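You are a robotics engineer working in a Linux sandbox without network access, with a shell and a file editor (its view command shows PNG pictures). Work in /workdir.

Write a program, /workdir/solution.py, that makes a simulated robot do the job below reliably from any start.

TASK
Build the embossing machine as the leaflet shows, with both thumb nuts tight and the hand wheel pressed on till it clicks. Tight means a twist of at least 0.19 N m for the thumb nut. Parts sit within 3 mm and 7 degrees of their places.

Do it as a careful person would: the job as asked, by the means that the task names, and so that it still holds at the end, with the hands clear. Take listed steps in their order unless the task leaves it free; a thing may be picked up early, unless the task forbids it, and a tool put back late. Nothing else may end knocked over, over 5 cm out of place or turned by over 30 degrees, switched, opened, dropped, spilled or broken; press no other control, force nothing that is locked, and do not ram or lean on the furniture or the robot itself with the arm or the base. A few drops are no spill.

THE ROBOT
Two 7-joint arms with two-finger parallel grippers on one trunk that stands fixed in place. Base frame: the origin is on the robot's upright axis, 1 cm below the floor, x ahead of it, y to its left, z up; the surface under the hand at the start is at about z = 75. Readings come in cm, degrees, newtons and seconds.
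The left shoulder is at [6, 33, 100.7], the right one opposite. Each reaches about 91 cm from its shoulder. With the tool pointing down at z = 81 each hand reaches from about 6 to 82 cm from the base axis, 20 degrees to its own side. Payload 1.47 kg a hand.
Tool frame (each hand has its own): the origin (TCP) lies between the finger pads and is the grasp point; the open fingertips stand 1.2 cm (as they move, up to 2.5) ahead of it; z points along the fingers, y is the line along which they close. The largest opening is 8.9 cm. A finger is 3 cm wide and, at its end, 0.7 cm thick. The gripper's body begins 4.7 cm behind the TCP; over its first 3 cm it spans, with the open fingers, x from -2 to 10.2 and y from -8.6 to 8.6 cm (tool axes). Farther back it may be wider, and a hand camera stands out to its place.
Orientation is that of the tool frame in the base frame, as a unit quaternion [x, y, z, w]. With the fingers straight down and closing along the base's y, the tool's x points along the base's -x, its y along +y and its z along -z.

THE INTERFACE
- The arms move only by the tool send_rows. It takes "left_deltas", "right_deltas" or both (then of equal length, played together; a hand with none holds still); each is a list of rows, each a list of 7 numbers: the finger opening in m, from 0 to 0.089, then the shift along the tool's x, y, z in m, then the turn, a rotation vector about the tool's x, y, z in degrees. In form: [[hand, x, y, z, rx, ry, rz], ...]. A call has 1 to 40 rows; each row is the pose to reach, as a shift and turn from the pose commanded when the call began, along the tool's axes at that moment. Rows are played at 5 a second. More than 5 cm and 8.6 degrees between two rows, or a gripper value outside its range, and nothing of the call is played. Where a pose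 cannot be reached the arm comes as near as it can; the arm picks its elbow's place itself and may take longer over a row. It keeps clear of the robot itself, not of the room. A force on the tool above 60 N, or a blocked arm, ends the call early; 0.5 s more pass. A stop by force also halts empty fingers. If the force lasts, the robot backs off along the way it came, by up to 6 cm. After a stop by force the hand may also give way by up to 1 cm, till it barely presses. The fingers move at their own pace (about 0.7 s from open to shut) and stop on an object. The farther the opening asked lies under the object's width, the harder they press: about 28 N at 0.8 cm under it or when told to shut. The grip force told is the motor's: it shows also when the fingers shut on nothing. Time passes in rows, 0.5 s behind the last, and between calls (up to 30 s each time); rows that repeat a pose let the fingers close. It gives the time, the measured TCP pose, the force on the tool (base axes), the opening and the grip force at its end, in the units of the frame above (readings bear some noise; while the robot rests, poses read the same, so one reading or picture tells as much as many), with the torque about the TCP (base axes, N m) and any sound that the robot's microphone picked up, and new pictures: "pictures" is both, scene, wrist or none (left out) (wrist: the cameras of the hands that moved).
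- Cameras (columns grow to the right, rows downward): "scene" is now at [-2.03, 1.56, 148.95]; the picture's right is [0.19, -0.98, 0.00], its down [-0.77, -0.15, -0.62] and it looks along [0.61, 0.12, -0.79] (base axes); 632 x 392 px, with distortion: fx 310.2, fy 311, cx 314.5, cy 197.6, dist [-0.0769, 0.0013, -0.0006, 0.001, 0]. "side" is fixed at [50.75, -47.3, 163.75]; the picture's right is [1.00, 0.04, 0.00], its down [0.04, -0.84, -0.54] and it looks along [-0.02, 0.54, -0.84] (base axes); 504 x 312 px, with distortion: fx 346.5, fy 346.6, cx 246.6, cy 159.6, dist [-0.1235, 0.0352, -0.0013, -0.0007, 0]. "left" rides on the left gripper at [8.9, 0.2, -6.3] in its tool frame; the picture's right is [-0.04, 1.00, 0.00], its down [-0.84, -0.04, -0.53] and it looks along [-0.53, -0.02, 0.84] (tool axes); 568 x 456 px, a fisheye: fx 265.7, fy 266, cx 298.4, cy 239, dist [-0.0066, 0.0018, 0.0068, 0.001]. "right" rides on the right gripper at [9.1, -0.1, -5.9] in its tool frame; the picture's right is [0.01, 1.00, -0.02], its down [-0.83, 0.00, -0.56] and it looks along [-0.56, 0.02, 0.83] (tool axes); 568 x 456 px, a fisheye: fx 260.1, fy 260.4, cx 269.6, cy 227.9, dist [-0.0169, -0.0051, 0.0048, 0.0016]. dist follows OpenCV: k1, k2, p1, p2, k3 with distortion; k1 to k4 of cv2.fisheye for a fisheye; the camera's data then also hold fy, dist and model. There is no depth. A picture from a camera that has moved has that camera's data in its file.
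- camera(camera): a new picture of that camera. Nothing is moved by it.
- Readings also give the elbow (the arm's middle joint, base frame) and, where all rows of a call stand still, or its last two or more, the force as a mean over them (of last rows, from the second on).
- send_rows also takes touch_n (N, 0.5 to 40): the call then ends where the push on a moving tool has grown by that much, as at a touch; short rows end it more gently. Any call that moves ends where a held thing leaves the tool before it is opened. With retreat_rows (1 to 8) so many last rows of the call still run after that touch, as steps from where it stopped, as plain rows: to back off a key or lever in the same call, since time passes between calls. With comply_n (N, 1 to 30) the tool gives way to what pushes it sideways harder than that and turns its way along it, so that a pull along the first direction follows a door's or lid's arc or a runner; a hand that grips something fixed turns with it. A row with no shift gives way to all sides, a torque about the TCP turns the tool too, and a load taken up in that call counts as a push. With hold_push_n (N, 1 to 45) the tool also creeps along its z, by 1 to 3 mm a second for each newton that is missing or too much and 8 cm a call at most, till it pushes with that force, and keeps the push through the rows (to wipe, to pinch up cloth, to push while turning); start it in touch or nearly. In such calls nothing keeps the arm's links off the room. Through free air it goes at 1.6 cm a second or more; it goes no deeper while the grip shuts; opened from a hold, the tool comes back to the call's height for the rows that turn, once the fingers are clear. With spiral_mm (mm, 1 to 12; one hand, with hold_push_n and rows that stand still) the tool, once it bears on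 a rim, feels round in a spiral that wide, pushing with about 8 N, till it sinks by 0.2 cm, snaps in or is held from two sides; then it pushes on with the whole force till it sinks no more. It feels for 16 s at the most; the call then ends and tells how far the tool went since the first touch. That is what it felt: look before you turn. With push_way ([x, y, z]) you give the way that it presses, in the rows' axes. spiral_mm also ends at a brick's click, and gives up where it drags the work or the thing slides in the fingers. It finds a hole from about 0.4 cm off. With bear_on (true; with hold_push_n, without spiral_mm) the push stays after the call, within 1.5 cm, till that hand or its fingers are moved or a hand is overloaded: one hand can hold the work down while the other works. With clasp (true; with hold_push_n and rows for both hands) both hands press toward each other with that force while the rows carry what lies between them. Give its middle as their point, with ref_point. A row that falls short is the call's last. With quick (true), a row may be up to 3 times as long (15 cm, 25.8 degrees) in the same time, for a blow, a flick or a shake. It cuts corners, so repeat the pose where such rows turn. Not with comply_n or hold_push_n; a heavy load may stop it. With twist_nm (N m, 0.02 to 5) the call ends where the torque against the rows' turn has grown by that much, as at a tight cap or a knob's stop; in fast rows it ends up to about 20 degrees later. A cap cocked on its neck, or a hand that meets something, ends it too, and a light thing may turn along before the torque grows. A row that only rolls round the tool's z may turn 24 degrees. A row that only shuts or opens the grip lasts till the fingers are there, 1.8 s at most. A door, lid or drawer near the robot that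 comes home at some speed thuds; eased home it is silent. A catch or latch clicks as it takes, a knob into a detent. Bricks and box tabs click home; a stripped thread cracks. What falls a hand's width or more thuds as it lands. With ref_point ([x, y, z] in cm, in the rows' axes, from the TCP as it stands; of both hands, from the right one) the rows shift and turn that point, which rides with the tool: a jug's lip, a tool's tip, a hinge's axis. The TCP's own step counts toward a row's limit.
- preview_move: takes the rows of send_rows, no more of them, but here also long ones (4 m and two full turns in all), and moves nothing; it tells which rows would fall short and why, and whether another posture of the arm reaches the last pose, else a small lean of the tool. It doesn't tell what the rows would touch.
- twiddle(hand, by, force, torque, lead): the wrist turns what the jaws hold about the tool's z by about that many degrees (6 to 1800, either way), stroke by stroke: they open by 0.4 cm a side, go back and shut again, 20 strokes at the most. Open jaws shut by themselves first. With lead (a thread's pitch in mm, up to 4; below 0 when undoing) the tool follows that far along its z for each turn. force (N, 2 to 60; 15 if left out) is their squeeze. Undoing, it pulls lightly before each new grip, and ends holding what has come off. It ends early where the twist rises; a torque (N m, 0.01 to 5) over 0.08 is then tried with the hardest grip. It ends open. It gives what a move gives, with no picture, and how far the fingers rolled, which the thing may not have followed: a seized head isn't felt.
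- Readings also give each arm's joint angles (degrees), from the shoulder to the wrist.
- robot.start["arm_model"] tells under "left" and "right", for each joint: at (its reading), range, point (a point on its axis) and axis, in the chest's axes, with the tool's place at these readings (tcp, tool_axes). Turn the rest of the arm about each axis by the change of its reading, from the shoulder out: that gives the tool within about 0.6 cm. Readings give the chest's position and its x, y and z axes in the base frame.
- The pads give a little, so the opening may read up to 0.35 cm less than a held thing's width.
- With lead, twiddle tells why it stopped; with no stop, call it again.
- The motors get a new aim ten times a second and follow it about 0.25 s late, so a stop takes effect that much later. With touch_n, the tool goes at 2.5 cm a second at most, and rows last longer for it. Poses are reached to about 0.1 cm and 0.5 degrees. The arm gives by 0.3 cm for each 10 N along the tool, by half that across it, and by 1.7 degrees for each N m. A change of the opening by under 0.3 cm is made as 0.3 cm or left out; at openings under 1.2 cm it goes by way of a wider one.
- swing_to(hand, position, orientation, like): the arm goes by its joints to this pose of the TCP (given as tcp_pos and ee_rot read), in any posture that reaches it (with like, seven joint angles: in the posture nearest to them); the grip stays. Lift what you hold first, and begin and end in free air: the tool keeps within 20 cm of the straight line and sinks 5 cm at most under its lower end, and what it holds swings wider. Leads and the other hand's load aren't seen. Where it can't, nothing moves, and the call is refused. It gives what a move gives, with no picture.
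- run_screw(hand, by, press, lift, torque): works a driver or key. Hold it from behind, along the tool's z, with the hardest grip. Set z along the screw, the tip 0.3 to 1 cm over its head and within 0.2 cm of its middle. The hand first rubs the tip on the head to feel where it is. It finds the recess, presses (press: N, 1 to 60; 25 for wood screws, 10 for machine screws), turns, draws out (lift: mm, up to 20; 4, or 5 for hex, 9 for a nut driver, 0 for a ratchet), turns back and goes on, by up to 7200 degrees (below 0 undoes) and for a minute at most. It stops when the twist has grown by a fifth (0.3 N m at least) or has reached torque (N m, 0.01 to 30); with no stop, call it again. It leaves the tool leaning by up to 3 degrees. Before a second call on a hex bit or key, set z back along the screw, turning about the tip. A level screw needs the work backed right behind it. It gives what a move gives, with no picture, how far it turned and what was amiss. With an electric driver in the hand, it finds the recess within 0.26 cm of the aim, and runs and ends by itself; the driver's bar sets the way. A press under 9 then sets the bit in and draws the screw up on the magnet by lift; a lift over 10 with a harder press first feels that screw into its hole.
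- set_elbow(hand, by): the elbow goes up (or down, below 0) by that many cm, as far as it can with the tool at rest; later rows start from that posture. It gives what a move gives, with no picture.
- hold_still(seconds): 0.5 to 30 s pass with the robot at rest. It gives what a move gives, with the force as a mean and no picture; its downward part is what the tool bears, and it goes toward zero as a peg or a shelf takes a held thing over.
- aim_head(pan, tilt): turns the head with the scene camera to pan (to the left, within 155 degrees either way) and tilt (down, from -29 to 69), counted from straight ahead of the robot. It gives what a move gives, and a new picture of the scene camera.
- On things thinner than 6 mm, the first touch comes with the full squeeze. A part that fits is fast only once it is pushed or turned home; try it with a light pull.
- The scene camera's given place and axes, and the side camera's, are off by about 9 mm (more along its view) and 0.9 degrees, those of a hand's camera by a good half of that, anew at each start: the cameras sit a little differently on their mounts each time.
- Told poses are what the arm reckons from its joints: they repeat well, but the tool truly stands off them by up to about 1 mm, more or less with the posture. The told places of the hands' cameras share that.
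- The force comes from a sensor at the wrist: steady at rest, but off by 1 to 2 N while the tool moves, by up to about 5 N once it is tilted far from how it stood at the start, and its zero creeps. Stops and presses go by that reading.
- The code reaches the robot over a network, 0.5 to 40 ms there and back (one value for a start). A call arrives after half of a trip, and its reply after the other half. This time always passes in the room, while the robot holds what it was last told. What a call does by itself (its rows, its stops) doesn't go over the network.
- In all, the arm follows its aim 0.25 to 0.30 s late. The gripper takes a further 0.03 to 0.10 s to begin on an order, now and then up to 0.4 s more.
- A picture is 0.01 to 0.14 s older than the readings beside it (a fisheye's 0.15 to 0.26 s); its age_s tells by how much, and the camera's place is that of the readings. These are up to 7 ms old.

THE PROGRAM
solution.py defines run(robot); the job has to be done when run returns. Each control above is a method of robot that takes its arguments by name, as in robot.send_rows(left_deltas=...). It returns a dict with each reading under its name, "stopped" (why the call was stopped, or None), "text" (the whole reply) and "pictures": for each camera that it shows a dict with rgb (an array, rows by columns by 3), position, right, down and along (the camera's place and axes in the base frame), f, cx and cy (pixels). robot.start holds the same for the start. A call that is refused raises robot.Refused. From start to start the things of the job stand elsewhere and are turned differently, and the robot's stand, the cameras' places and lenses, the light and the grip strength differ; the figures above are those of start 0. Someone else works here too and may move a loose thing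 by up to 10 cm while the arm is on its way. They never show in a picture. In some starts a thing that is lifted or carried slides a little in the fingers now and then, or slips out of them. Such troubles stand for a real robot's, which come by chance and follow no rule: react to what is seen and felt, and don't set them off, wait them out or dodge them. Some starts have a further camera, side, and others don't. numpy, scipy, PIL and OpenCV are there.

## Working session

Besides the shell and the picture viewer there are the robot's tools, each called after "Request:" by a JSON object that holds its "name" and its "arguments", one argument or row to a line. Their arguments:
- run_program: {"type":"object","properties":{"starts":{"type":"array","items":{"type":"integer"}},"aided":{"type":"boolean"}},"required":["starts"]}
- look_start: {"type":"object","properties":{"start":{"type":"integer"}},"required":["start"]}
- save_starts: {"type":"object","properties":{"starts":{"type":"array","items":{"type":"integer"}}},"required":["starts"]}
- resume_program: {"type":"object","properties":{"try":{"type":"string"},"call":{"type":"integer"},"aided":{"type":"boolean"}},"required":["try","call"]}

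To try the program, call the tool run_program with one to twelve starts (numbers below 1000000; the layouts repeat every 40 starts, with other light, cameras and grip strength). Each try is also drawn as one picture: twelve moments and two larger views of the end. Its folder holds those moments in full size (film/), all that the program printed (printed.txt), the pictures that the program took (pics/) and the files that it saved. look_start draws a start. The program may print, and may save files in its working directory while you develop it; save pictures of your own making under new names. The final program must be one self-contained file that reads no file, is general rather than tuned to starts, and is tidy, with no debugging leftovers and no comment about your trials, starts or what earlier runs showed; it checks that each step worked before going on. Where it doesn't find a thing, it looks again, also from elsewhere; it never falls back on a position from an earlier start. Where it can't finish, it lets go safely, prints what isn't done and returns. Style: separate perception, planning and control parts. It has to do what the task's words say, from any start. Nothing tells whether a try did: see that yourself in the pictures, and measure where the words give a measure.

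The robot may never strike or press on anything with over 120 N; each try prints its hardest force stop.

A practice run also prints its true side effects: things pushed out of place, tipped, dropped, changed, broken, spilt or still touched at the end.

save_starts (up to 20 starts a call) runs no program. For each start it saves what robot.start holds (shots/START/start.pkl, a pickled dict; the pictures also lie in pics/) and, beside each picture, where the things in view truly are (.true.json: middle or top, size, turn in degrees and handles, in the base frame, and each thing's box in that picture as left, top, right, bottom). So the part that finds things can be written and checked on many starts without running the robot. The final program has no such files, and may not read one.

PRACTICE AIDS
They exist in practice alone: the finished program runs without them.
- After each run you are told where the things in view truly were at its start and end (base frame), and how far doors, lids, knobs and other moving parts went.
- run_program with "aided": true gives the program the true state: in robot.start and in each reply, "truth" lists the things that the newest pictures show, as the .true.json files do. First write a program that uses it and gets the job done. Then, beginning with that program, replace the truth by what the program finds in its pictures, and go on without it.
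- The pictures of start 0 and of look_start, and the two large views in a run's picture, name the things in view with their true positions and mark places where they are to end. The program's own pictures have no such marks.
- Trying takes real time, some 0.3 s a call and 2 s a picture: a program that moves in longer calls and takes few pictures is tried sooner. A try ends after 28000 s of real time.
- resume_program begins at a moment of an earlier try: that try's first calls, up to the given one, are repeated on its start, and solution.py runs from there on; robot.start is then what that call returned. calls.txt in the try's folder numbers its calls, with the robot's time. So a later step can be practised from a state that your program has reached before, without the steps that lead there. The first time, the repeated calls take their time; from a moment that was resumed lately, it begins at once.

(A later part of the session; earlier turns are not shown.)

View /workdir/dev/m.png

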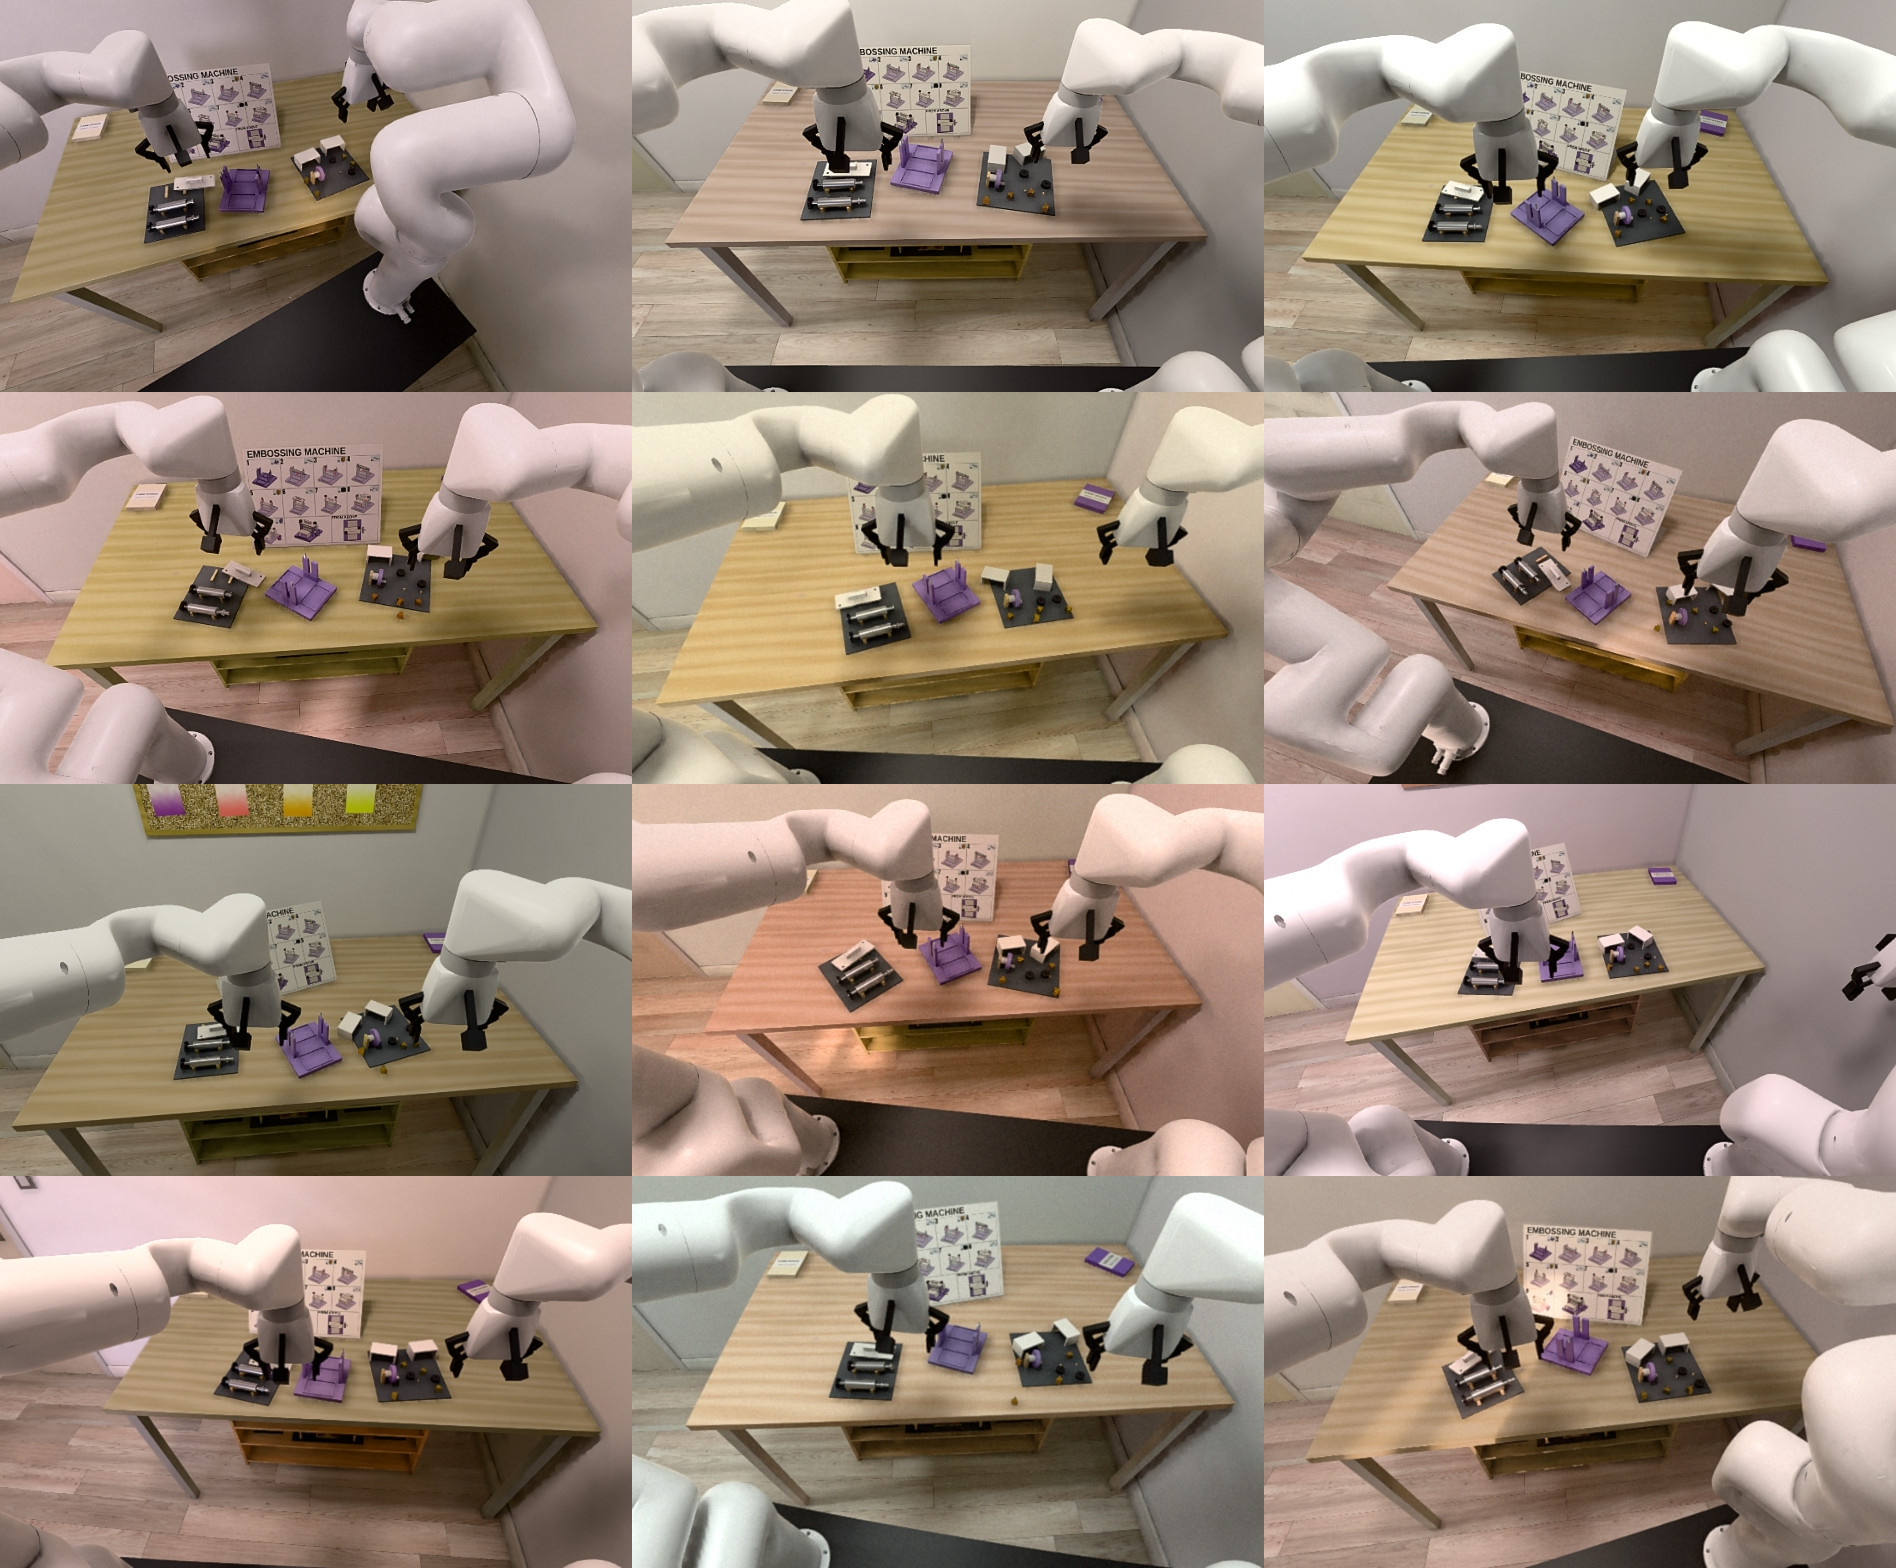

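```bash
cd /workdir; cat > dev/base.py <<'E'
import numpy as np, cv2, pickle, time
from scipy.spatial.transform import Rotation as Rot

def rz(d): return Rot.from_euler('z', d, degrees=True).as_matrix()
def ry(d): return Rot.from_euler('y', d, degrees=True).as_matrix()
def rx(d): return Rot.from_euler('x', d, degrees=True).as_matrix()
DOWN = np.diag([-1., 1., -1.])

class Cam:
    def __init__(s, p):
        s.p = np.array(p['position'], float)
        R = np.array([p['right'], p['down'], p['along']], float).T
        u, _, vt = np.linalg.svd(R); s.R = u @ vt
        s.f = np.array([p['f'], p.get('fy', p['f'])]); s.c = np.array([p['cx'], p['cy']])
        s.k = np.array(p['dist'], float); s.fish = p['model'] == 'fisheye'
        s.rgb = p.get('rgb')
    def proj(s, X):
        q = (np.asarray(X, float) - s.p) @ s.R
        if s.fish:
            r = np.hypot(q[..., 0], q[..., 1]) + 1e-12
            t = np.arctan2(r, q[..., 2]); t2 = t * t
            td = t * (1 + t2 * (s.k[0] + t2 * (s.k[1] + t2 * (s.k[2] + t2 * s.k[3]))))
            return q[..., :2] * (td / r)[..., None] * s.f + s.c
        x, y = q[..., 0] / q[..., 2], q[..., 1] / q[..., 2]; r2 = x * x + y * y
        k1, k2, p1, p2, k3 = s.k
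        g = 1 + r2 * (k1 + r2 * (k2 + r2 * k3))
        return np.stack([x * g + 2 * p1 * x * y + p2 * (r2 + 2 * x * x), y * g + p1 * (r2 + 2 * y * y) + 2 * p2 * x * y], -1) * s.f + s.c
    def ray(s, uv):
        m = (np.asarray(uv, float) - s.c) / s.f
        if s.fish:
            td = np.linalg.norm(m, axis=-1) + 1e-12; t = td.copy()
            for _ in range(8):
                t2 = t * t
                t = t - (t * (1 + t2 * (s.k[0] + t2 * (s.k[1] + t2 * (s.k[2] + t2 * s.k[3])))) - td) / (1 + t2 * (3*s.k[0] + t2 * (5*s.k[1] + t2 * (7*s.k[2] + t2 * 9*s.k[3]))))
            q = np.concatenate([m * (np.sin(t) / td)[..., None], np.cos(t)[..., None]], -1)
        else:
            K = np.array([[s.f[0], 0, s.c[0]], [0, s.f[1], s.c[1]], [0, 0, 1]])
            u = cv2.undistortPoints(np.asarray(uv, float).reshape(-1, 1, 2), K, s.k).reshape(m.shape)
            q = np.concatenate([u, np.ones(u.shape[:-1] + (1,))], -1); q /= np.linalg.norm(q, axis=-1, keepdims=True)
        return q @ s.R.T
    def hit(s, uv, z):
        d = s.ray(uv); return s.p + d * ((z - s.p[2]) / d[..., 2])[..., None]

class Arm:
    def __init__(s, robot, name):
        s.r, s.n = robot, name
        s.read(robot.start); s.p, s.R = s.mp.copy(), s.mR.copy(); s.g = min(8.9, s.w)
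    def read(s, o):
        s.o = o; n = s.n
        s.mp = np.array(o[n + '_tcp_pos'], float); s.mR = Rot.from_quat(o[n + '_ee_rot']).as_matrix()
        s.F = np.array(o[n + '_contact_force']); s.w = o[n + '_grip_width']
    def rows(s, poses):
        return [[g / 100] + list(s.R.T @ (p - s.p) / 100) + list(Rot.from_matrix(s.R.T @ R).as_rotvec(degrees=True)) for p, R, g in poses]
    def go(s, p=None, R=None, g=None, step=3., rstep=8., hold=0, **kw):
        p = s.p if p is None else np.array(p, float); R = s.R if R is None else R; g = s.g if g is None else g
        rv = Rot.from_matrix(s.R.T @ R).as_rotvec()
        n = int(max(1, np.ceil(np.linalg.norm(p - s.p) / step), np.ceil(np.degrees(np.linalg.norm(rv)) / rstep)))
        poses = [(s.p + (p - s.p) * i / n, s.R @ Rot.from_rotvec(rv * i / n).as_matrix(), g) for i in range(1, n + 1)]
        poses += [poses[-1]] * hold
        while poses:
            part, poses = poses[:40], poses[40:]
            o = s.r.send_rows(**{s.n + '_deltas': s.rows(part)}, **kw)
            s.read(o); s.p, s.R, s.g = part[-1]
            if o['stopped']:
                print('STOP', o['stopped']); s.p, s.R = s.mp.copy(), s.mR.copy(); break
        return o
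    def shot(s):
        o = s.r.camera(camera=s.n); return o
E
python3 -c "
exec(open('dev/base.py').read())
st=pickle.load(open('shots/0/start.pkl','rb'))
c=Cam(st['pictures']['scene']); d=Cam(st['pictures']['side'])
print(c.hit([[380,138],[270,135]],74.9))
print(d.hit([[333,140],[388,203]],74.9))
def tri(cs,uv):
    A=np.zeros((3,3));b=np.zeros(3)
    for c,u in zip(cs,uv):
        r=c.ray(u);M=np.eye(3)-np.outer(r,r);A+=M;b+=M@c.p
    return np.linalg.solve(A,b)
print(tri([c,d],[[378,42],[459,103]]),tri([c,d],[[254,48],[381,29]]))
"
```

```text
[[86.1500952  -5.55020895 74.9       ]
 [80.26942198 33.72007026 74.9       ]]
[[75.46350656 17.89191667 74.9       ]
 [89.6177869  -3.74418029 74.9       ]]
[ 93.4281011    1.68473146 108.3053064 ] [ 85.46996719  36.84329427 103.94286378]
```

```bash
cd /workdir; cat > dev/ex1.py <<'E'
def look(a, cam, target, yaw, pitch, d):
    # pitch: view direction from vertical
    R = rz(yaw) @ ry(-(pitch - 32)) @ DOWN
    v = rz(yaw) @ ry(-pitch) @ np.array([0, 0, -1.])
    c = np.array(target) - v * d
    p = c - R @ np.array([9, 0, -6.1])
    print('tcp', p.round(1), 'cam', c.round(1))
    o = a.go(p, R, hold=2, pictures='wrist')
    print(a.mp)
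    return o
def run(robot):
    L, Rr = Arm(robot, 'left'), Arm(robot, 'right')
    o = look(L, 0, [86, 16, 90], 10, 70, 30)
    print(o['text']); print(o.keys())
    for y in (26, 16, 6):
        x = 86 - (y - 16) * .17
        look(L, 0, [x + 1.5, y, 97], 10, 72, 18)
        look(L, 0, [x, y, 89], 10, 65, 18)
        look(L, 0, [x - 2, y, 81], 10, 45, 19)
E
cat dev/base.py dev/ex1.py > solution.py
```

```text
(no output)
```

Request:
{"name": "run_program", "arguments": {
  "starts": [0],
  "aided": true
}}

```text
start 0: the program ran to its end; ended at 19 s after 10 calls; force stops 0; side effects: none; picture: runs/004_start0/film.png
truly, at the start (base frame, cm): long roller middle [42.2, 40.1, 77.6], turned 3.0 degrees; short roller middle [48.6, 41.1, 77.6], turned 3.0 degrees; top bridge middle [58.4, 42.2, 77.6], turned -129.0 degrees; bearing block middle [50.4, -4.0, 76.5], turned 172.0 degrees; bearing block middle [46.9, -12.7, 76.5], turned 24.0 degrees; bearing block middle [55.3, -19.9, 76.5], turned -116.0 degrees; bearing block middle [46.0, -18.9, 76.5], turned 107.0 degrees; feed platform middle [62.5, -10.6, 77.5], turned 122.0 degrees; feed platform middle [62.5, -22.6, 77.5], turned -104.0 degrees; thumb nut middle [50.6, -13.7, 76.3], turned -143.0 degrees; thumb nut middle [50.3, -23.6, 76.3], turned -153.0 degrees; hand wheel middle [54.0, -9.0, 78.8], turned 77.0 degrees; roller board middle [49.8, 40.9, 76.1], turned -87.0 degrees; embosser frame middle [62.7, 18.7, 80.8], turned -130.0 degrees; fittings board middle [56.1, -15.1, 77.5], turned -103.0 degrees
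truly, at the end (base frame, cm): long roller middle [42.2, 40.1, 77.6], turned 3.0 degrees; short roller middle [48.6, 41.1, 77.6], turned 3.0 degrees; top bridge middle [58.4, 42.2, 77.6], turned -129.0 degrees; bearing block middle [50.4, -4.0, 76.5], turned 172.0 degrees; bearing block middle [46.9, -12.7, 76.5], turned 24.0 degrees; bearing block middle [55.3, -19.9, 76.5], turned -116.0 degrees; bearing block middle [46.0, -18.9, 76.5], turned 107.0 degrees; feed platform middle [62.5, -10.6, 77.5], turned 122.0 degrees; feed platform middle [62.5, -22.6, 77.5], turned -104.0 degrees; thumb nut middle [50.6, -13.7, 76.3], turned -143.0 degrees; thumb nut middle [50.3, -23.6, 76.3], turned -153.0 degrees; hand wheel middle [54.0, -9.0, 78.8], turned 77.0 degrees; embosser leaflet middle [87.8, 18.0, 88.2], turned -72.0 degrees; embosser frame middle [62.7, 18.7, 80.8], turned -130.0 degrees; fittings board middle [56.1, -15.1, 77.5], turned -103.0 degrees
tcp [ 68.9  13.  101. ] cam [ 58.2  11.1 100.3]
[ 68.9   12.92 100.94]
time: 2.8
left_tcp_pos: [68.9, 12.92, 100.94]
left_ee_rot: [-0.082, 0.941, 0.03, 0.326]
left_contact_force: [0.0, 0.2, 0.2]
left_mean force: [0.78, -0.05, 0.17]
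left_ft_torque: [-0.06, 0.02, 0.0]
left_grip_width: 8.89
left_grip_force: 0.0
left_joint angles: [149.5, -30.6, -115.0, 99.5, -68.7, 51.0, -107.3]
left_elbow: [22.91, 37.4, 124.81]
right_tcp_pos: [42.55, -18.13, 105.87]
right_ee_rot: [-0.001, 1.0, 0.001, 0.0]
right_contact_force: [0.2, 0.1, 0.2]
right_mean force: [0.08, 0.1, 0.14]
right_ft_torque: [-0.01, 0.03, 0.0]
right_grip_width: 8.89
right_grip_force: 0.1
right_joint angles: [65.8, -21.3, -36.4, 118.5, -12.6, 79.2, -146.5]
right_elbow: [6.1, -40.39, 129.49]
left joints allow a turn about the tool's z of: [70.0, -290.0]
chest position: [-0.02, 0.01, 100.73]
chest axes: [[1.0, 0.0, 0.0], [0.0, 1.0, 0.0], [0.0, 0.0, 1.0]]
head pan, tilt: [10.8, 51.9]
dict_keys(['stopped', 'text', 'time', 'left_tcp_pos', 'left_ee_rot', 'left_contact_force', 'left_mean force', 'left_ft_torque', 'left_grip_width', 'left_grip_force', 'left_joint angles', 'left_elbow', 'right_tcp_pos', 'right_ee_rot', 'right_contact_force', 'right_mean force', 'right_ft_torque', 'right_grip_width', 'right_grip_force', 'right_joint angles', 'right_elbow', "left joints allow a turn about the tool's z of", 'chest position', 'chest axes', 'head pan, tilt', 'truth', 'pictures'])
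tcp [ 79.6  24.9 103.7] cam [ 68.9  23.  102.6]
[ 79.63  24.91 103.67]
tcp [78.9 25.1 96.4] cam [68.2 23.2 96.6]
[78.97 25.07 96.37]
tcp [79.1 25.4 90.5] cam [69.1 23.7 94.4]
[79.06 25.4  90.47]
tcp [ 81.3  14.9 103.7] cam [ 70.6  13.  102.6]
[ 81.27  14.84 103.66]
tcp [80.6 15.1 96.4] cam [69.9 13.2 96.6]
[80.6  15.02 96.36]
tcp [80.8 15.4 90.5] cam [70.8 13.7 94.4]
[80.53 15.32 91.44]
tcp [ 83.    4.9 103.7] cam [ 72.3   3.  102.6]
[81.37  8.99 99.74]
tcp [82.3  5.1 96.4] cam [71.6  3.2 96.6]
[79.95  8.89 92.56]
tcp [82.5  5.4 90.5] cam [72.5  3.7 94.4]
[79.77  8.99 91.55]
```

```bash
cd /workdir; ls runs/004_start0 runs/004_start0/pics; cat runs/004_start0/calls.txt | cut -c1-200; cat > dev/mont.py <<'E'
import sys
from PIL import Image
# usage: mont.py out cols scale rot [crop l,t,r,b|-] files...
out,cols,sc,rot,crop=sys.argv[1],int(sys.argv[2]),float(sys.argv[3]),int(sys.argv[4]),sys.argv[5]
ims=[Image.open(f).convert('RGB') for f in sys.argv[6:]]
if crop!='-': ims=[i.crop(tuple(map(int,crop.split(',')))) for i in ims]
ims=[i.rotate(rot,expand=True) for i in ims]
ims=[i.resize((int(i.width*sc),int(i.height*sc)),Image.LANCZOS) for i in ims]
w,h=max(i.width for i in ims),max(i.height for i in ims)
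W=Image.new('RGB',(w*cols,h*((len(ims)+cols-1)//cols)))
for k,i in enumerate(ims): W.paste(i,(w*(k%cols),h*(k//cols)))
W.save(out)
E
python3 dev/mont.py dev/m.png 3 1 180 - $(ls runs/004_start0/pics/*left.png | tail -10 | head -9)
```

```text
runs/004_start0:
calls.txt
film
film.png
pics
printed.txt
solution.py

runs/004_start0/pics:
000_left.json
000_left.png
000_right.json
000_right.png
000_scene.json
000_scene.png
000_side.json
000_side.png
001_left.json
001_left.png
002_left.json
002_left.png
003_left.json
003_left.png
005_left.json
005_left.png
006_left.json
006_left.png
007_left.json
007_left.png
009_left.json
009_left.png
010_left.json
010_left.png
011_left.json
011_left.png
013_left.json
013_left.png
1 2.8 s send_rows
2 5.0 s send_rows
3 6.5 s send_rows
4 8.1 s send_rows
5 10.3 s send_rows
6 11.9 s send_rows
7 14.1 s send_rows
8 16.2 s send_rows
9 17.8 s send_rows
10 19.4 s send_rows
```

View /workdir/dev/m.png

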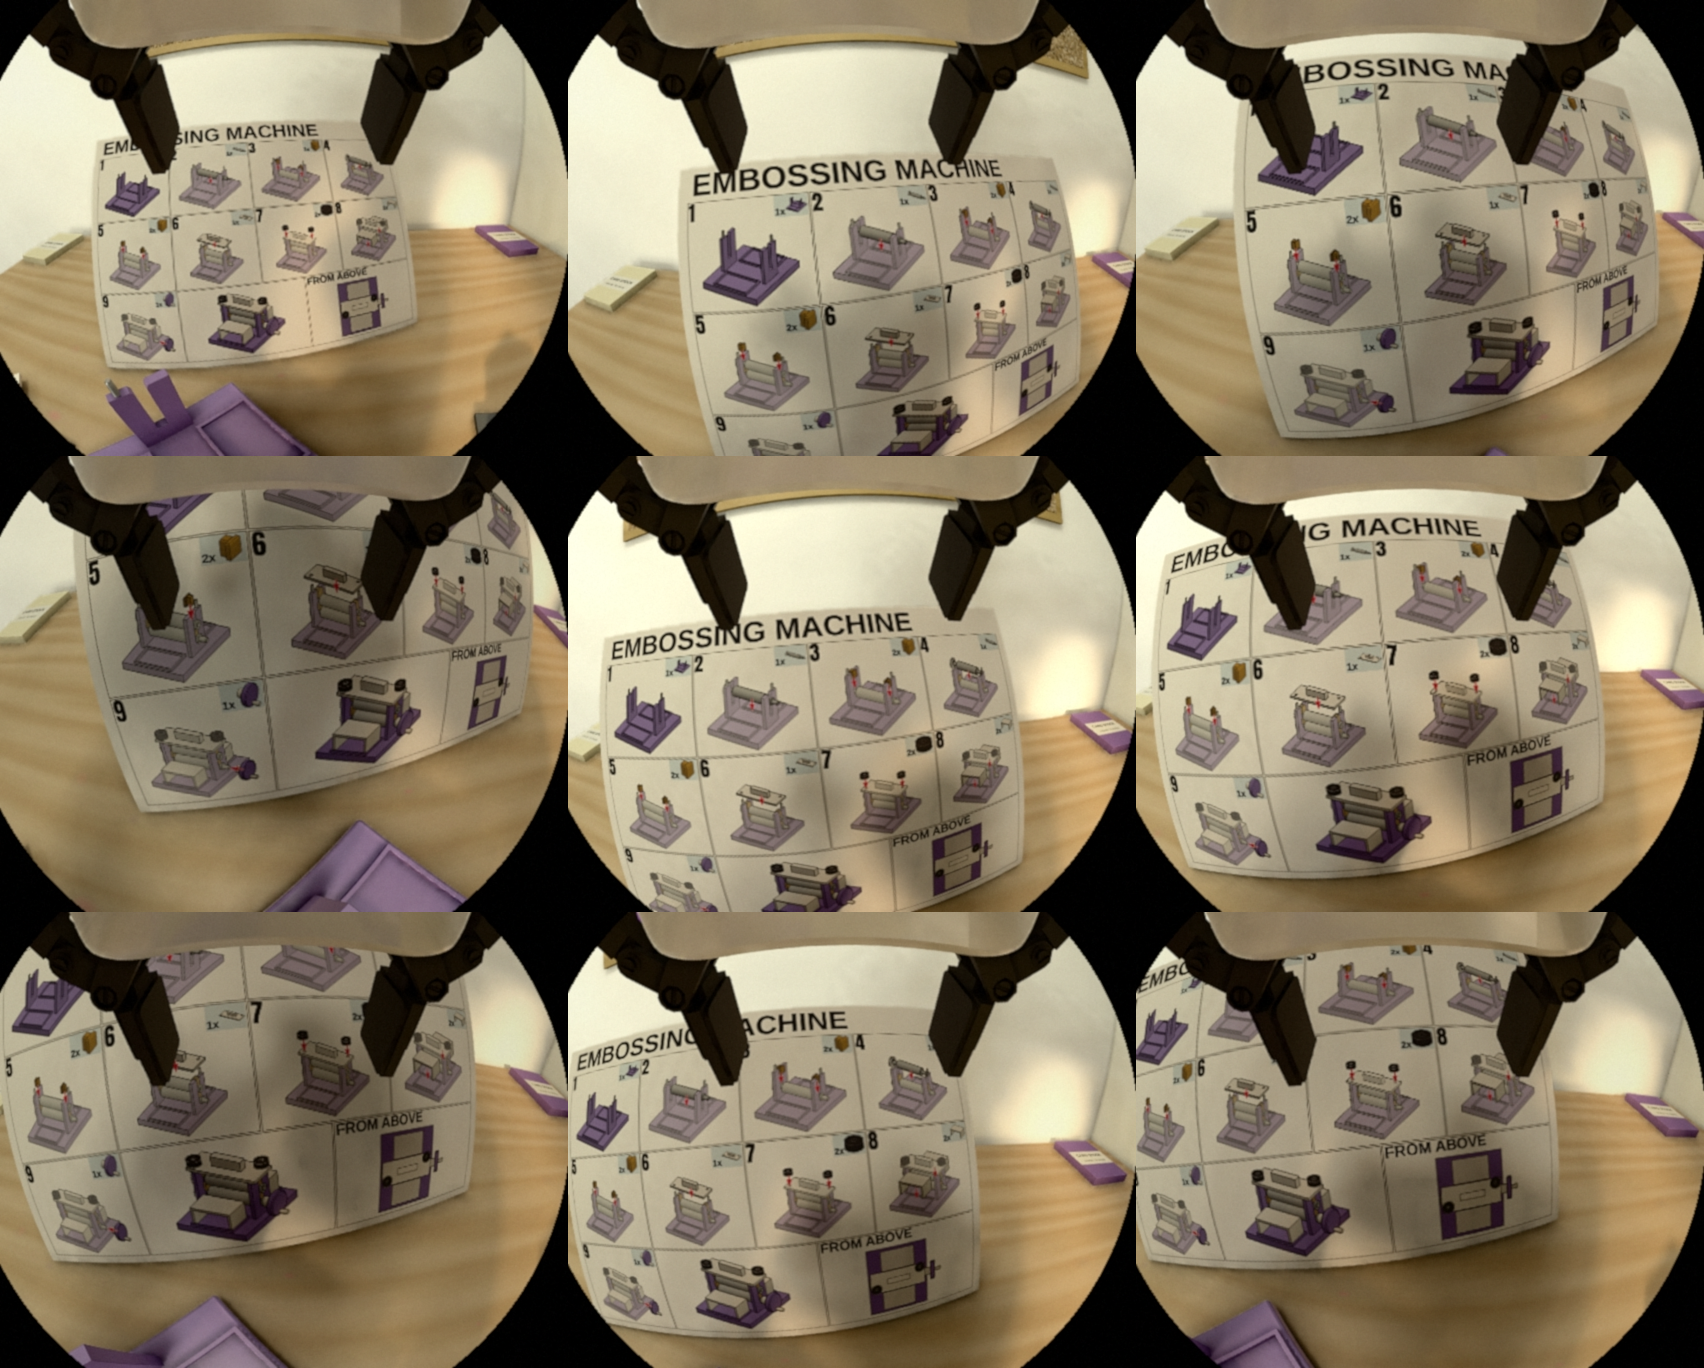

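```bash
cd /workdir; python3 - <<'E'
import json,glob
for s in range(40):
    for f in glob.glob(f'shots/{s}/pics/*.true.json'):
        for t in json.load(open(f))['things']:
            if t['name'] not in ('long roller','short roller','top bridge','bearing block','feed platform','thumb nut','hand wheel','roller board','embosser frame','fittings board'): print(s,t)
            elif set(t)-{'name','centre','size','yaw','tilt','foot_top_z','box'}: print(s,t)
seen=set()
for s in range(40):
    for f in glob.glob(f'shots/{s}/pics/*.true.json'):
        for t in json.load(open(f))['things']:
            k=(s,t['name'],tuple(t['centre']))
            if k in seen: continue
            seen.add(k)
            if t['name'] in ('bearing block','feed platform','thumb nut','top bridge') and t['tilt']!=0: print(s,t['name'],t['centre'],t['yaw'],t['tilt'],t['foot_top_z'])
            if t['name'] in ('hand wheel',) and t['tilt']!=93: print(s,t)
            if 'roller' in t['name'] and 'board' not in t['name'] and t['tilt']!=90: print(s,t)
E
```

```text
2 {'name': 'embosser leaflet', 'centre': [85.8, -16.0, 87.6], 'size': [42.0, 19.3, 26.5], 'yaw': -109.0, 'tilt': 0, 'foot_top_z': [74.4, 100.9], 'box': [184, -17, 355, 107]}
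2 {'name': 'embosser leaflet', 'centre': [85.8, -16.0, 87.6], 'size': [42.0, 19.3, 26.5], 'yaw': -109.0, 'tilt': 0, 'foot_top_z': [74.4, 100.9], 'box': [166, 63, 281, 163]}
2 {'name': 'embosser leaflet', 'centre': [85.8, -16.0, 87.6], 'size': [42.0, 19.3, 26.5], 'yaw': -109.0, 'tilt': 0, 'foot_top_z': [74.4, 100.9], 'box': [325, 273, 511, 418]}
2 {'name': 'embosser leaflet', 'centre': [85.8, -16.0, 87.6], 'size': [42.0, 19.3, 26.5], 'yaw': -109.0, 'tilt': 0, 'foot_top_z': [74.4, 100.9], 'box': [12, 274, 315, 491]}
5 {'name': 'embosser leaflet', 'centre': [84.6, 20.4, 87.5], 'size': [42.0, 19.3, 26.5], 'yaw': -77.0, 'tilt': 0, 'foot_top_z': [74.2, 100.8], 'box': [197, -11, 364, 87]}
5 {'name': 'embosser leaflet', 'centre': [84.6, 20.4, 87.5], 'size': [42.0, 19.3, 26.5], 'yaw': -77.0, 'tilt': 0, 'foot_top_z': [74.2, 100.8], 'box': [242, 52, 384, 157]}
5 {'name': 'embosser leaflet', 'centre': [84.6, 20.4, 87.5], 'size': [42.0, 19.3, 26.5], 'yaw': -77.0, 'tilt': 0, 'foot_top_z': [74.2, 100.8], 'box': [316, 280, 562, 476]}
5 {'name': 'embosser leaflet', 'centre': [84.6, 20.4, 87.5], 'size': [42.0, 19.3, 26.5], 'yaw': -77.0, 'tilt': 0, 'foot_top_z': [74.2, 100.8], 'box': [126, 281, 352, 419]}
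30 {'name': 'embosser leaflet', 'centre': [85.1, -10.3, 87.2], 'size': [42.0, 19.3, 26.5], 'yaw': -90.0, 'tilt': 0, 'foot_top_z': [73.9, 100.5], 'box': [45, 8, 210, 178]}
30 {'name': 'embosser leaflet', 'centre': [85.1, -10.3, 87.2], 'size': [42.0, 19.3, 26.5], 'yaw': -90.0, 'tilt': 0, 'foot_top_z': [73.9, 100.5], 'box': [265, 63, 396, 157]}
30 {'name': 'embosser leaflet', 'centre': [85.1, -10.3, 87.2], 'size': [42.0, 19.3, 26.5], 'yaw': -90.0, 'tilt': 0, 'foot_top_z': [73.9, 100.5], 'box': [306, 307, 499, 430]}
30 {'name': 'embosser leaflet', 'centre': [85.1, -10.3, 87.2], 'size': [42.0, 19.3, 26.5], 'yaw': -90.0, 'tilt': 0, 'foot_top_z': [73.9, 100.5], 'box': [98, 263, 348, 387]}
1 top bridge [77.5, 30.9, 75.9] 67.0 7 [74.0, 77.8]
2 top bridge [68.3, 1.4, 76.6] 74.0 8 [74.4, 78.8]
4 feed platform [61.8, -14.8, 77.1] 114.0 5 [74.7, 79.5]
5 top bridge [58.5, 37.4, 76.3] -104.0 8 [74.2, 78.4]
5 feed platform [76.7, -17.5, 76.4] -63.0 5 [74.2, 78.6]
6 feed platform [66.5, -9.0, 76.8] 71.0 5 [74.6, 79.1]
7 top bridge [58.1, 30.0, 75.1] 55.0 8 [73.0, 77.2]
7 feed platform [69.1, -23.4, 75.2] 64.0 5 [73.0, 77.4]
8 feed platform [75.8, -7.4, 76.7] -27.0 5 [74.5, 78.9]
11 top bridge [77.3, 21.1, 76.0] -99.0 8 [73.7, 78.3]
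12 {'name': 'short roller', 'centre': [55.1, 33.2, 77.0], 'size': [2.7, 2.7, 12.7], 'yaw': -150.0, 'tilt': 85, 'foot_top_z': [74.9, 79.1], 'box': [306, 105, 333, 123]}
14 top bridge [65.6, 52.3, 76.9] -125.0 13 [74.4, 79.4]
14 bearing block [55.4, 3.3, 75.0] 16.0 90 [74.4, 75.7]
14 {'name': 'hand wheel', 'centre': [64.2, 0.3, 78.1], 'size': [5.0, 5.0, 4.3], 'yaw': 118.0, 'tilt': 92, 'foot_top_z': [75.5, 80.7], 'box': [280, 115, 295, 127]}
16 top bridge [71.3, 14.3, 76.1] 44.0 8 [73.8, 78.3]
17 top bridge [81.2, 7.5, 77.5] -123.0 8 [75.1, 79.9]
19 feed platform [65.7, -40.7, 75.9] 16.0 5 [73.5, 78.3]
21 top bridge [77.5, 13.3, 75.8] 16.0 8 [73.7, 77.9]
21 {'name': 'hand wheel', 'centre': [63.1, -23.4, 77.4], 'size': [5.2, 5.2, 4.5], 'yaw': 77.0, 'tilt': 92, 'foot_top_z': [74.8, 80.1], 'box': [263, 169, 280, 188]}
22 {'name': 'hand wheel', 'centre': [63.8, -19.2, 77.0], 'size': [4.9, 4.9, 4.2], 'yaw': 82.0, 'tilt': 92, 'foot_top_z': [74.4, 79.5], 'box': [271, 95, 283, 105]}
24 top bridge [72.7, 0.5, 75.7] 138.0 8 [73.6, 77.8]
25 top bridge [77.9, 32.7, 75.9] 29.0 9 [73.8, 78.0]
26 {'name': 'hand wheel', 'centre': [63.2, -39.0, 77.3], 'size': [5.1, 5.1, 4.5], 'yaw': 77.0, 'tilt': 92, 'foot_top_z': [74.6, 80.0], 'box': [273, 134, 290, 150]}
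27 {'name': 'hand wheel', 'centre': [52.9, -26.9, 77.7], 'size': [5.2, 5.2, 4.5], 'yaw': 95.0, 'tilt': 92, 'foot_top_z': [75.1, 80.4], 'box': [293, 126, 310, 143]}
28 {'name': 'hand wheel', 'centre': [63.3, -13.7, 78.2], 'size': [5.1, 5.1, 4.4], 'yaw': 95.0, 'tilt': 92, 'foot_top_z': [75.6, 80.9], 'box': [276, 204, 296, 224]}
29 {'name': 'hand wheel', 'centre': [58.6, -13.3, 77.4], 'size': [5.0, 5.0, 4.4], 'yaw': 96.0, 'tilt': 92, 'foot_top_z': [74.8, 80.0], 'box': [324, 186, 340, 204]}
31 feed platform [66.3, -40.4, 77.2] -75.0 5 [74.9, 79.4]
31 {'name': 'hand wheel', 'centre': [55.3, -27.0, 78.7], 'size': [5.0, 5.0, 4.3], 'yaw': 86.0, 'tilt': 92, 'foot_top_z': [76.1, 81.2], 'box': [313, 164, 327, 182]}
34 {'name': 'hand wheel', 'centre': [62.5, -29.0, 78.5], 'size': [5.1, 5.1, 4.4], 'yaw': 104.0, 'tilt': 92, 'foot_top_z': [75.9, 81.1], 'box': [319, 201, 340, 224]}
35 feed platform [73.3, 0.4, 76.3] 71.0 5 [73.8, 78.8]
37 top bridge [71.0, 13.2, 76.5] 1.0 10 [74.7, 78.2]
37 feed platform [72.4, -25.6, 76.5] -139.0 5 [74.1, 78.8]
37 feed platform [72.2, -39.9, 76.5] -50.0 5 [74.1, 78.8]
```

```bash
cd /workdir; cat > dev/ex1.py <<'E'
def run(robot):
    L, Rr = Arm(robot, 'left'), Arm(robot, 'right')
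    C = np.array([84.6, 20.4, 0]); e = rz(-77)[:, 0]; n = rz(13)[:, 0]
    N = rz(13) @ ry(-70) @ np.array([0, 0, -1.])
    R = rz(13) @ ry(-62) @ DOWN
    L.go([60, 25, 105], R)
    for v, us in ((.73, (-15, -5, 5, 15)), (.44, (15, 5, -5, -15)), (.2, (-15, -2, 13))):
        for u in us:
            P = C + u * e - 9.65 * (1 - v) * n + [0, 0, 74.2 + 26.5 * v]
            c = P - 10.3 * N
            p = c - R @ np.array([9, 0, -6.1])
            L.go(p, R, hold=2, pictures='wrist'); print(p.round(1), L.mp)
E
cat dev/base.py dev/ex1.py > solution.py
```

```text
(no output)
```

Request:
{"name": "run_program", "arguments": {
  "starts": [5]
}}

```text
start 5: the program ran to its end; ended at 22 s after 12 calls; force stops 0; side effects: none; picture: runs/005_start5/film.png
truly, at the start (base frame, cm): long roller middle [42.8, 43.2, 76.8], turned -1.0 degrees; short roller middle [49.0, 43.9, 76.8], turned -1.0 degrees; top bridge middle [58.5, 37.4, 76.3], turned -104.0 degrees; bearing block middle [55.9, -2.2, 75.7], turned 54.0 degrees; bearing block middle [51.4, -9.8, 75.1], turned -17.0 degrees; bearing block middle [55.5, -9.3, 75.7], turned 159.0 degrees; bearing block middle [56.2, -14.3, 75.7], turned 91.0 degrees; feed platform middle [72.1, -2.3, 76.7], turned -88.0 degrees; feed platform middle [76.7, -17.5, 76.4], turned -63.0 degrees; thumb nut middle [66.7, -9.3, 75.5], turned -77.0 degrees; thumb nut middle [63.3, -15.5, 75.5], turned -32.0 degrees; hand wheel middle [61.8, -3.1, 77.9], turned 87.0 degrees; embosser frame middle [54.9, 18.9, 79.8], turned -24.0 degrees; roller board middle [50.0, 43.6, 75.3], turned -91.0 degrees; fittings board middle [64.9, -8.4, 76.7], turned -93.0 degrees; embosser leaflet middle [84.6, 20.4,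 87.5], turned -77.0 degrees
truly, at the end (base frame, cm): long roller middle [42.8, 43.2, 76.8], turned -1.0 degrees; short roller middle [49.0, 43.9, 76.8], turned -1.0 degrees; top bridge middle [58.5, 37.4, 76.3], turned -104.0 degrees; bearing block middle [55.9, -2.2, 75.7], turned 54.0 degrees; bearing block middle [51.4, -9.8, 75.1], turned -17.0 degrees; bearing block middle [55.5, -9.3, 75.7], turned 159.0 degrees; bearing block middle [56.2, -14.3, 75.7], turned 91.0 degrees; feed platform middle [72.1, -2.3, 76.7], turned -88.0 degrees; feed platform middle [76.7, -17.5, 76.4], turned -63.0 degrees; thumb nut middle [66.7, -9.3, 75.5], turned -77.0 degrees; thumb nut middle [63.3, -15.5, 75.5], turned -32.0 degrees; hand wheel middle [61.8, -3.1, 77.9], turned 87.0 degrees; embosser leaflet middle [84.6, 20.4, 87.5], turned -77.0 degrees; fittings board middle [64.9, -8.4, 76.7], turned -93.0 degrees; embosser frame middle [54.9, 18.9, 79.8], turned -24.0 degrees
[ 78.6  34.4 102.2] [ 78.68  34.43 102.16]
[ 80.9  24.7 102.2] [ 80.85  24.55 102.16]
[ 83.1  14.9 102.2] [ 83.14  14.9  102.09]
[ 85.4   5.2 102.2] [ 85.3    5.54 102.15]
[82.6  4.6 94.5] [82.57  4.88 94.41]
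[80.4 14.3 94.5] [80.28 14.65 94.47]
[78.1 24.  94.5] [78.02 24.42 94.43]
[75.9 33.8 94.5] [75.82 34.18 94.43]
[73.6 33.3 88.1] [73.55 33.63 88.1 ]
[76.6 20.6 88.1] [76.52 20.96 88.08]
[79.9  6.  88.1] [79.9   6.34 88.08]
```

```bash
cd /workdir; cat > dev/util.py <<'E'
exec(open('/workdir/dev/base.py').read())
import json,glob
from PIL import Image
def load(f):
    p=json.load(open(f[:-4]+'.json')); p['rgb']=np.array(Image.open(f).convert('RGB')); return Cam(p)
def samp(c,X,interp=cv2.INTER_CUBIC):
    uv=c.proj(X).astype(np.float32); return cv2.remap(c.rgb,uv[...,0],uv[...,1],interp)
def tile(ims,cols):
    h=max(i.shape[0] for i in ims);w=max(i.shape[1] for i in ims)
    W=np.zeros((h*((len(ims)+cols-1)//cols),w*cols,3),np.uint8)
    for k,i in enumerate(ims): W[h*(k//cols):h*(k//cols)+i.shape[0],w*(k%cols):w*(k%cols)+i.shape[1]]=i
    return W
def save(a,f='/workdir/dev/m.png'): Image.fromarray(a).save(f)
E
python3 - <<'E'
exec(open('dev/util.py').read())
fs=sorted(glob.glob('runs/005_start5/pics/*left.png'))[1:]
C = np.array([84.6, 20.4, 0]); e = rz(-77)[:, 0]; n = rz(13)[:, 0]
up=9.65*n+[0,0,26.5]; up/=np.linalg.norm(up)
ims=[];k=0
for v, us in ((.73, (-15, -5, 5, 15)), (.44, (15, 5, -5, -15)), (.2, (-15, -2, 13))):
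    for u in us:
        P = C + u * e - 9.65 * (1 - v) * n + [0, 0, 74.2 + 26.5 * v]
        a,b=np.meshgrid(np.linspace(-5.5,5.5,480),np.linspace(4.5,-5,415))
        im=samp(load(fs[k]),P+a[...,None]*e+b[...,None]*up);k+=1
        im=np.clip(im/np.percentile(im,90,axis=(0,1))*240,0,255).astype(np.uint8)
        ims.append(im)
ims[4:8]=ims[4:8][::-1]
save(tile(ims,4))
E
```

```text
(no output)
```

View /workdir/dev/m.png

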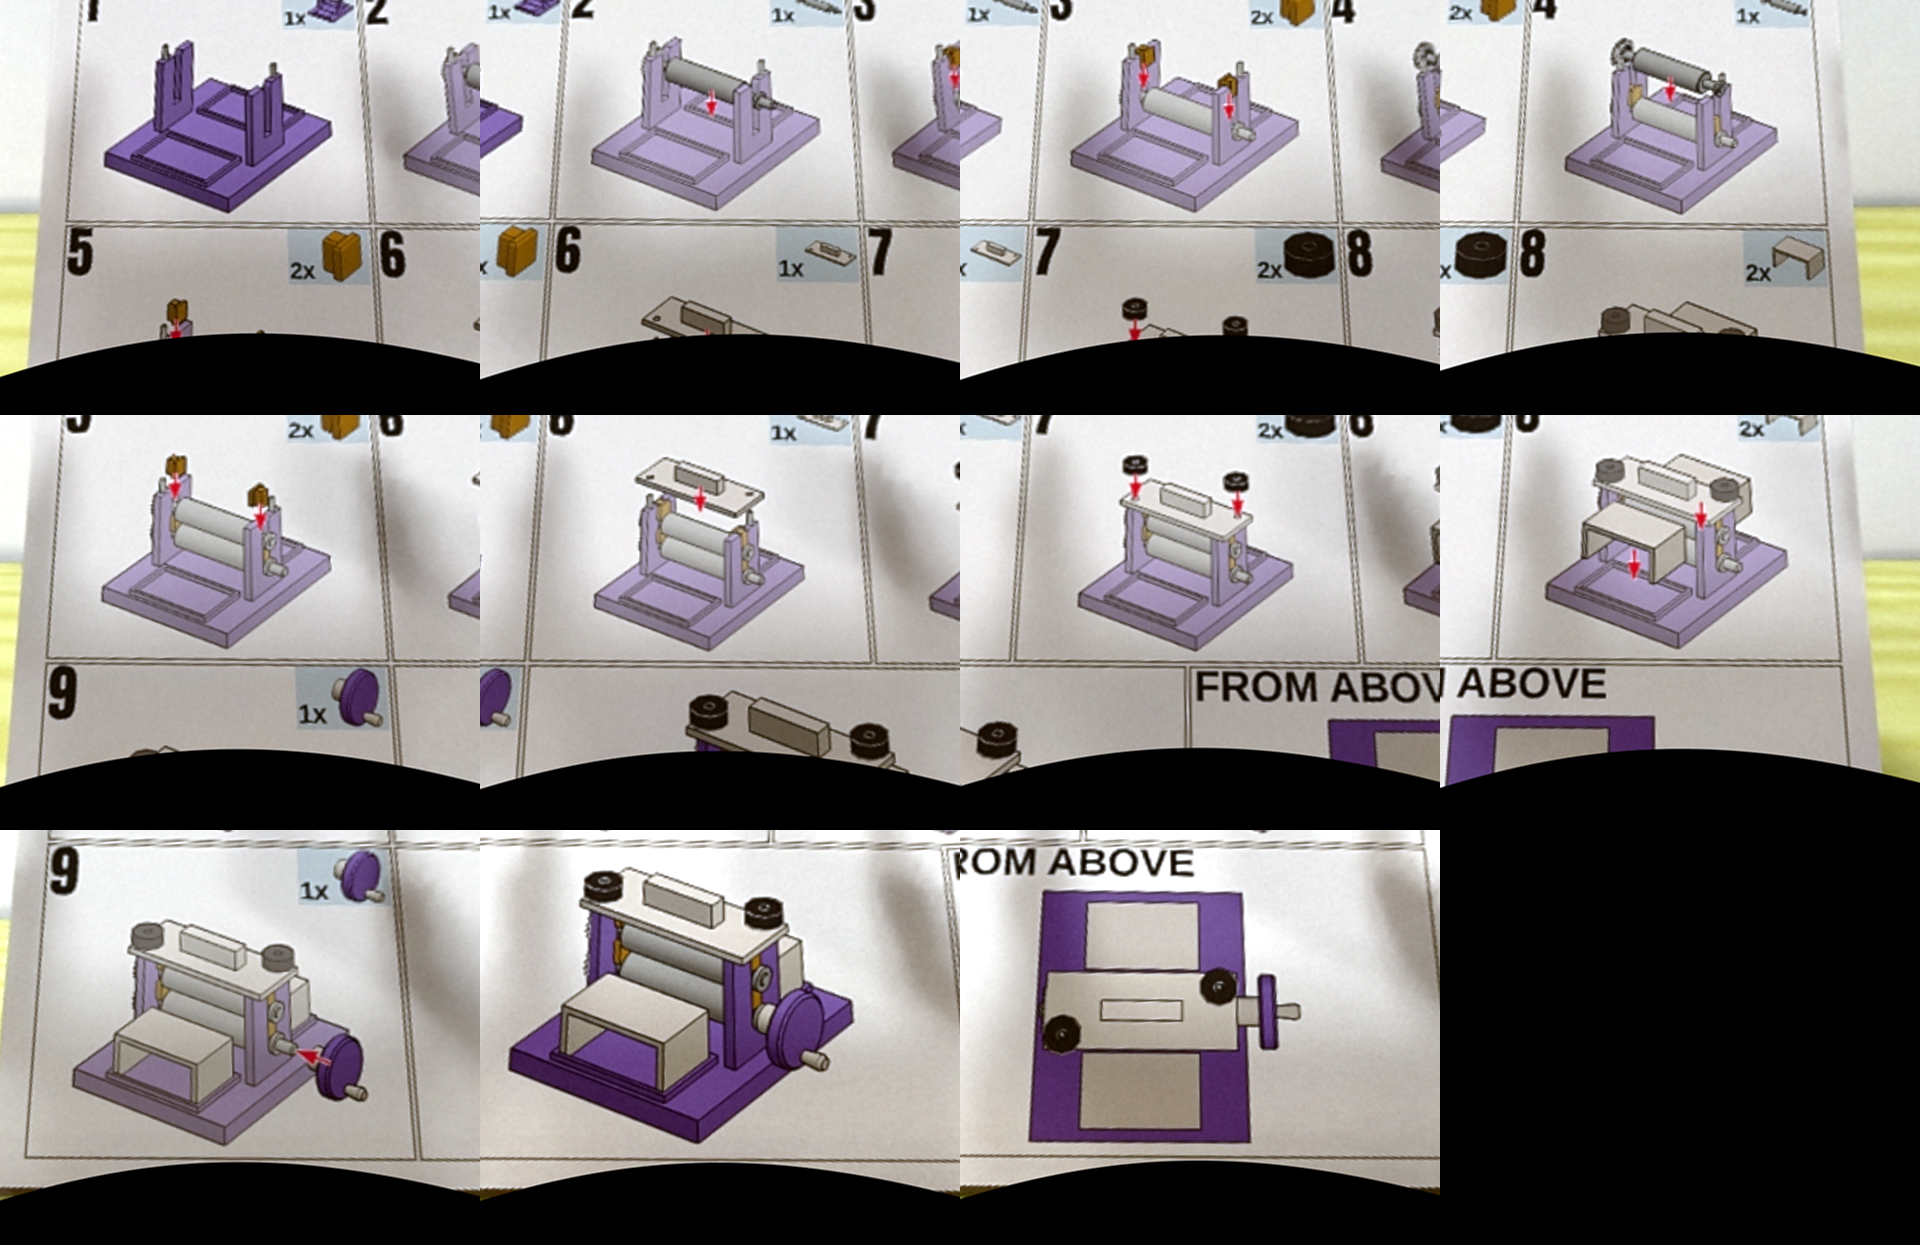

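```bash
cd /workdir; cat > dev/ex1.py <<'E'
def look(a, target, yaw, pitch, d, tag=''):
    R = rz(yaw) @ ry(-(pitch - 32)) @ DOWN
    v = rz(yaw) @ ry(-pitch + 12) @ np.array([0, 0, -1.])
    c = np.array(target) - v * d
    p = c - R @ np.array([9, 0, -6.1])
    a.p, a.R = a.mp.copy(), a.mR.copy()
    o = a.go(p, R, hold=2, pictures='wrist')
    print(tag, yaw, pitch, 'tcp', p.round(2), (a.mp - p).round(2), Rot.from_matrix(a.mR @ R.T).as_rotvec(degrees=True).round(2), o[a.n + '_joint angles'])
    return o
def run(robot):
    L, Rr = Arm(robot, 'left'), Arm(robot, 'right')
    T = {}
    for t in robot.start['truth']: T.setdefault(t['name'], []).append(t)
    print(robot.start['truth'])
    F = np.array(T['embosser frame'][0]['centre']); fy = T['embosser frame'][0]['yaw'] + 90
    for yaw, pitch, d in ((0, 32, 17), (0, 60, 15), (-45, 55, 15), (-90, 60, 15), (-90, 15, 19), (-135, 50, 16), (-170, 35, 17), (-90, 32, 22), (0, 12, 19)):
        look(L, F, fy + yaw, pitch, d, 'frame')
    for n in ('top bridge', 'short roller', 'long roller'):
        c = np.array(T[n][0]['centre'])
        for yaw, pitch, d in ((0, 15, 17), (0, 55, 12), (-60, 45, 13), (60, 45, 13)):
            look(L, c, yaw, pitch, d, n)
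    L.go(L.p + [0, 0, 15])
    for yaw, pitch, d in ((45, 55, 15), (90, 60, 15), (135, 50, 16), (60, 32, 22)):
        look(Rr, F, fy + yaw, pitch, d, 'frame')
    for n in ('hand wheel', 'bearing block', 'thumb nut', 'feed platform'):
        c = np.array(T[n][0]['centre'])
        for yaw, pitch, d in ((0, 15, 17), (0, 60, 10.5), (-60, 60, 10.5), (70, 60, 10.5)):
            look(Rr, c, yaw, pitch, d, n)
E
cat dev/base.py dev/ex1.py > solution.py
```

```text
(no output)
```

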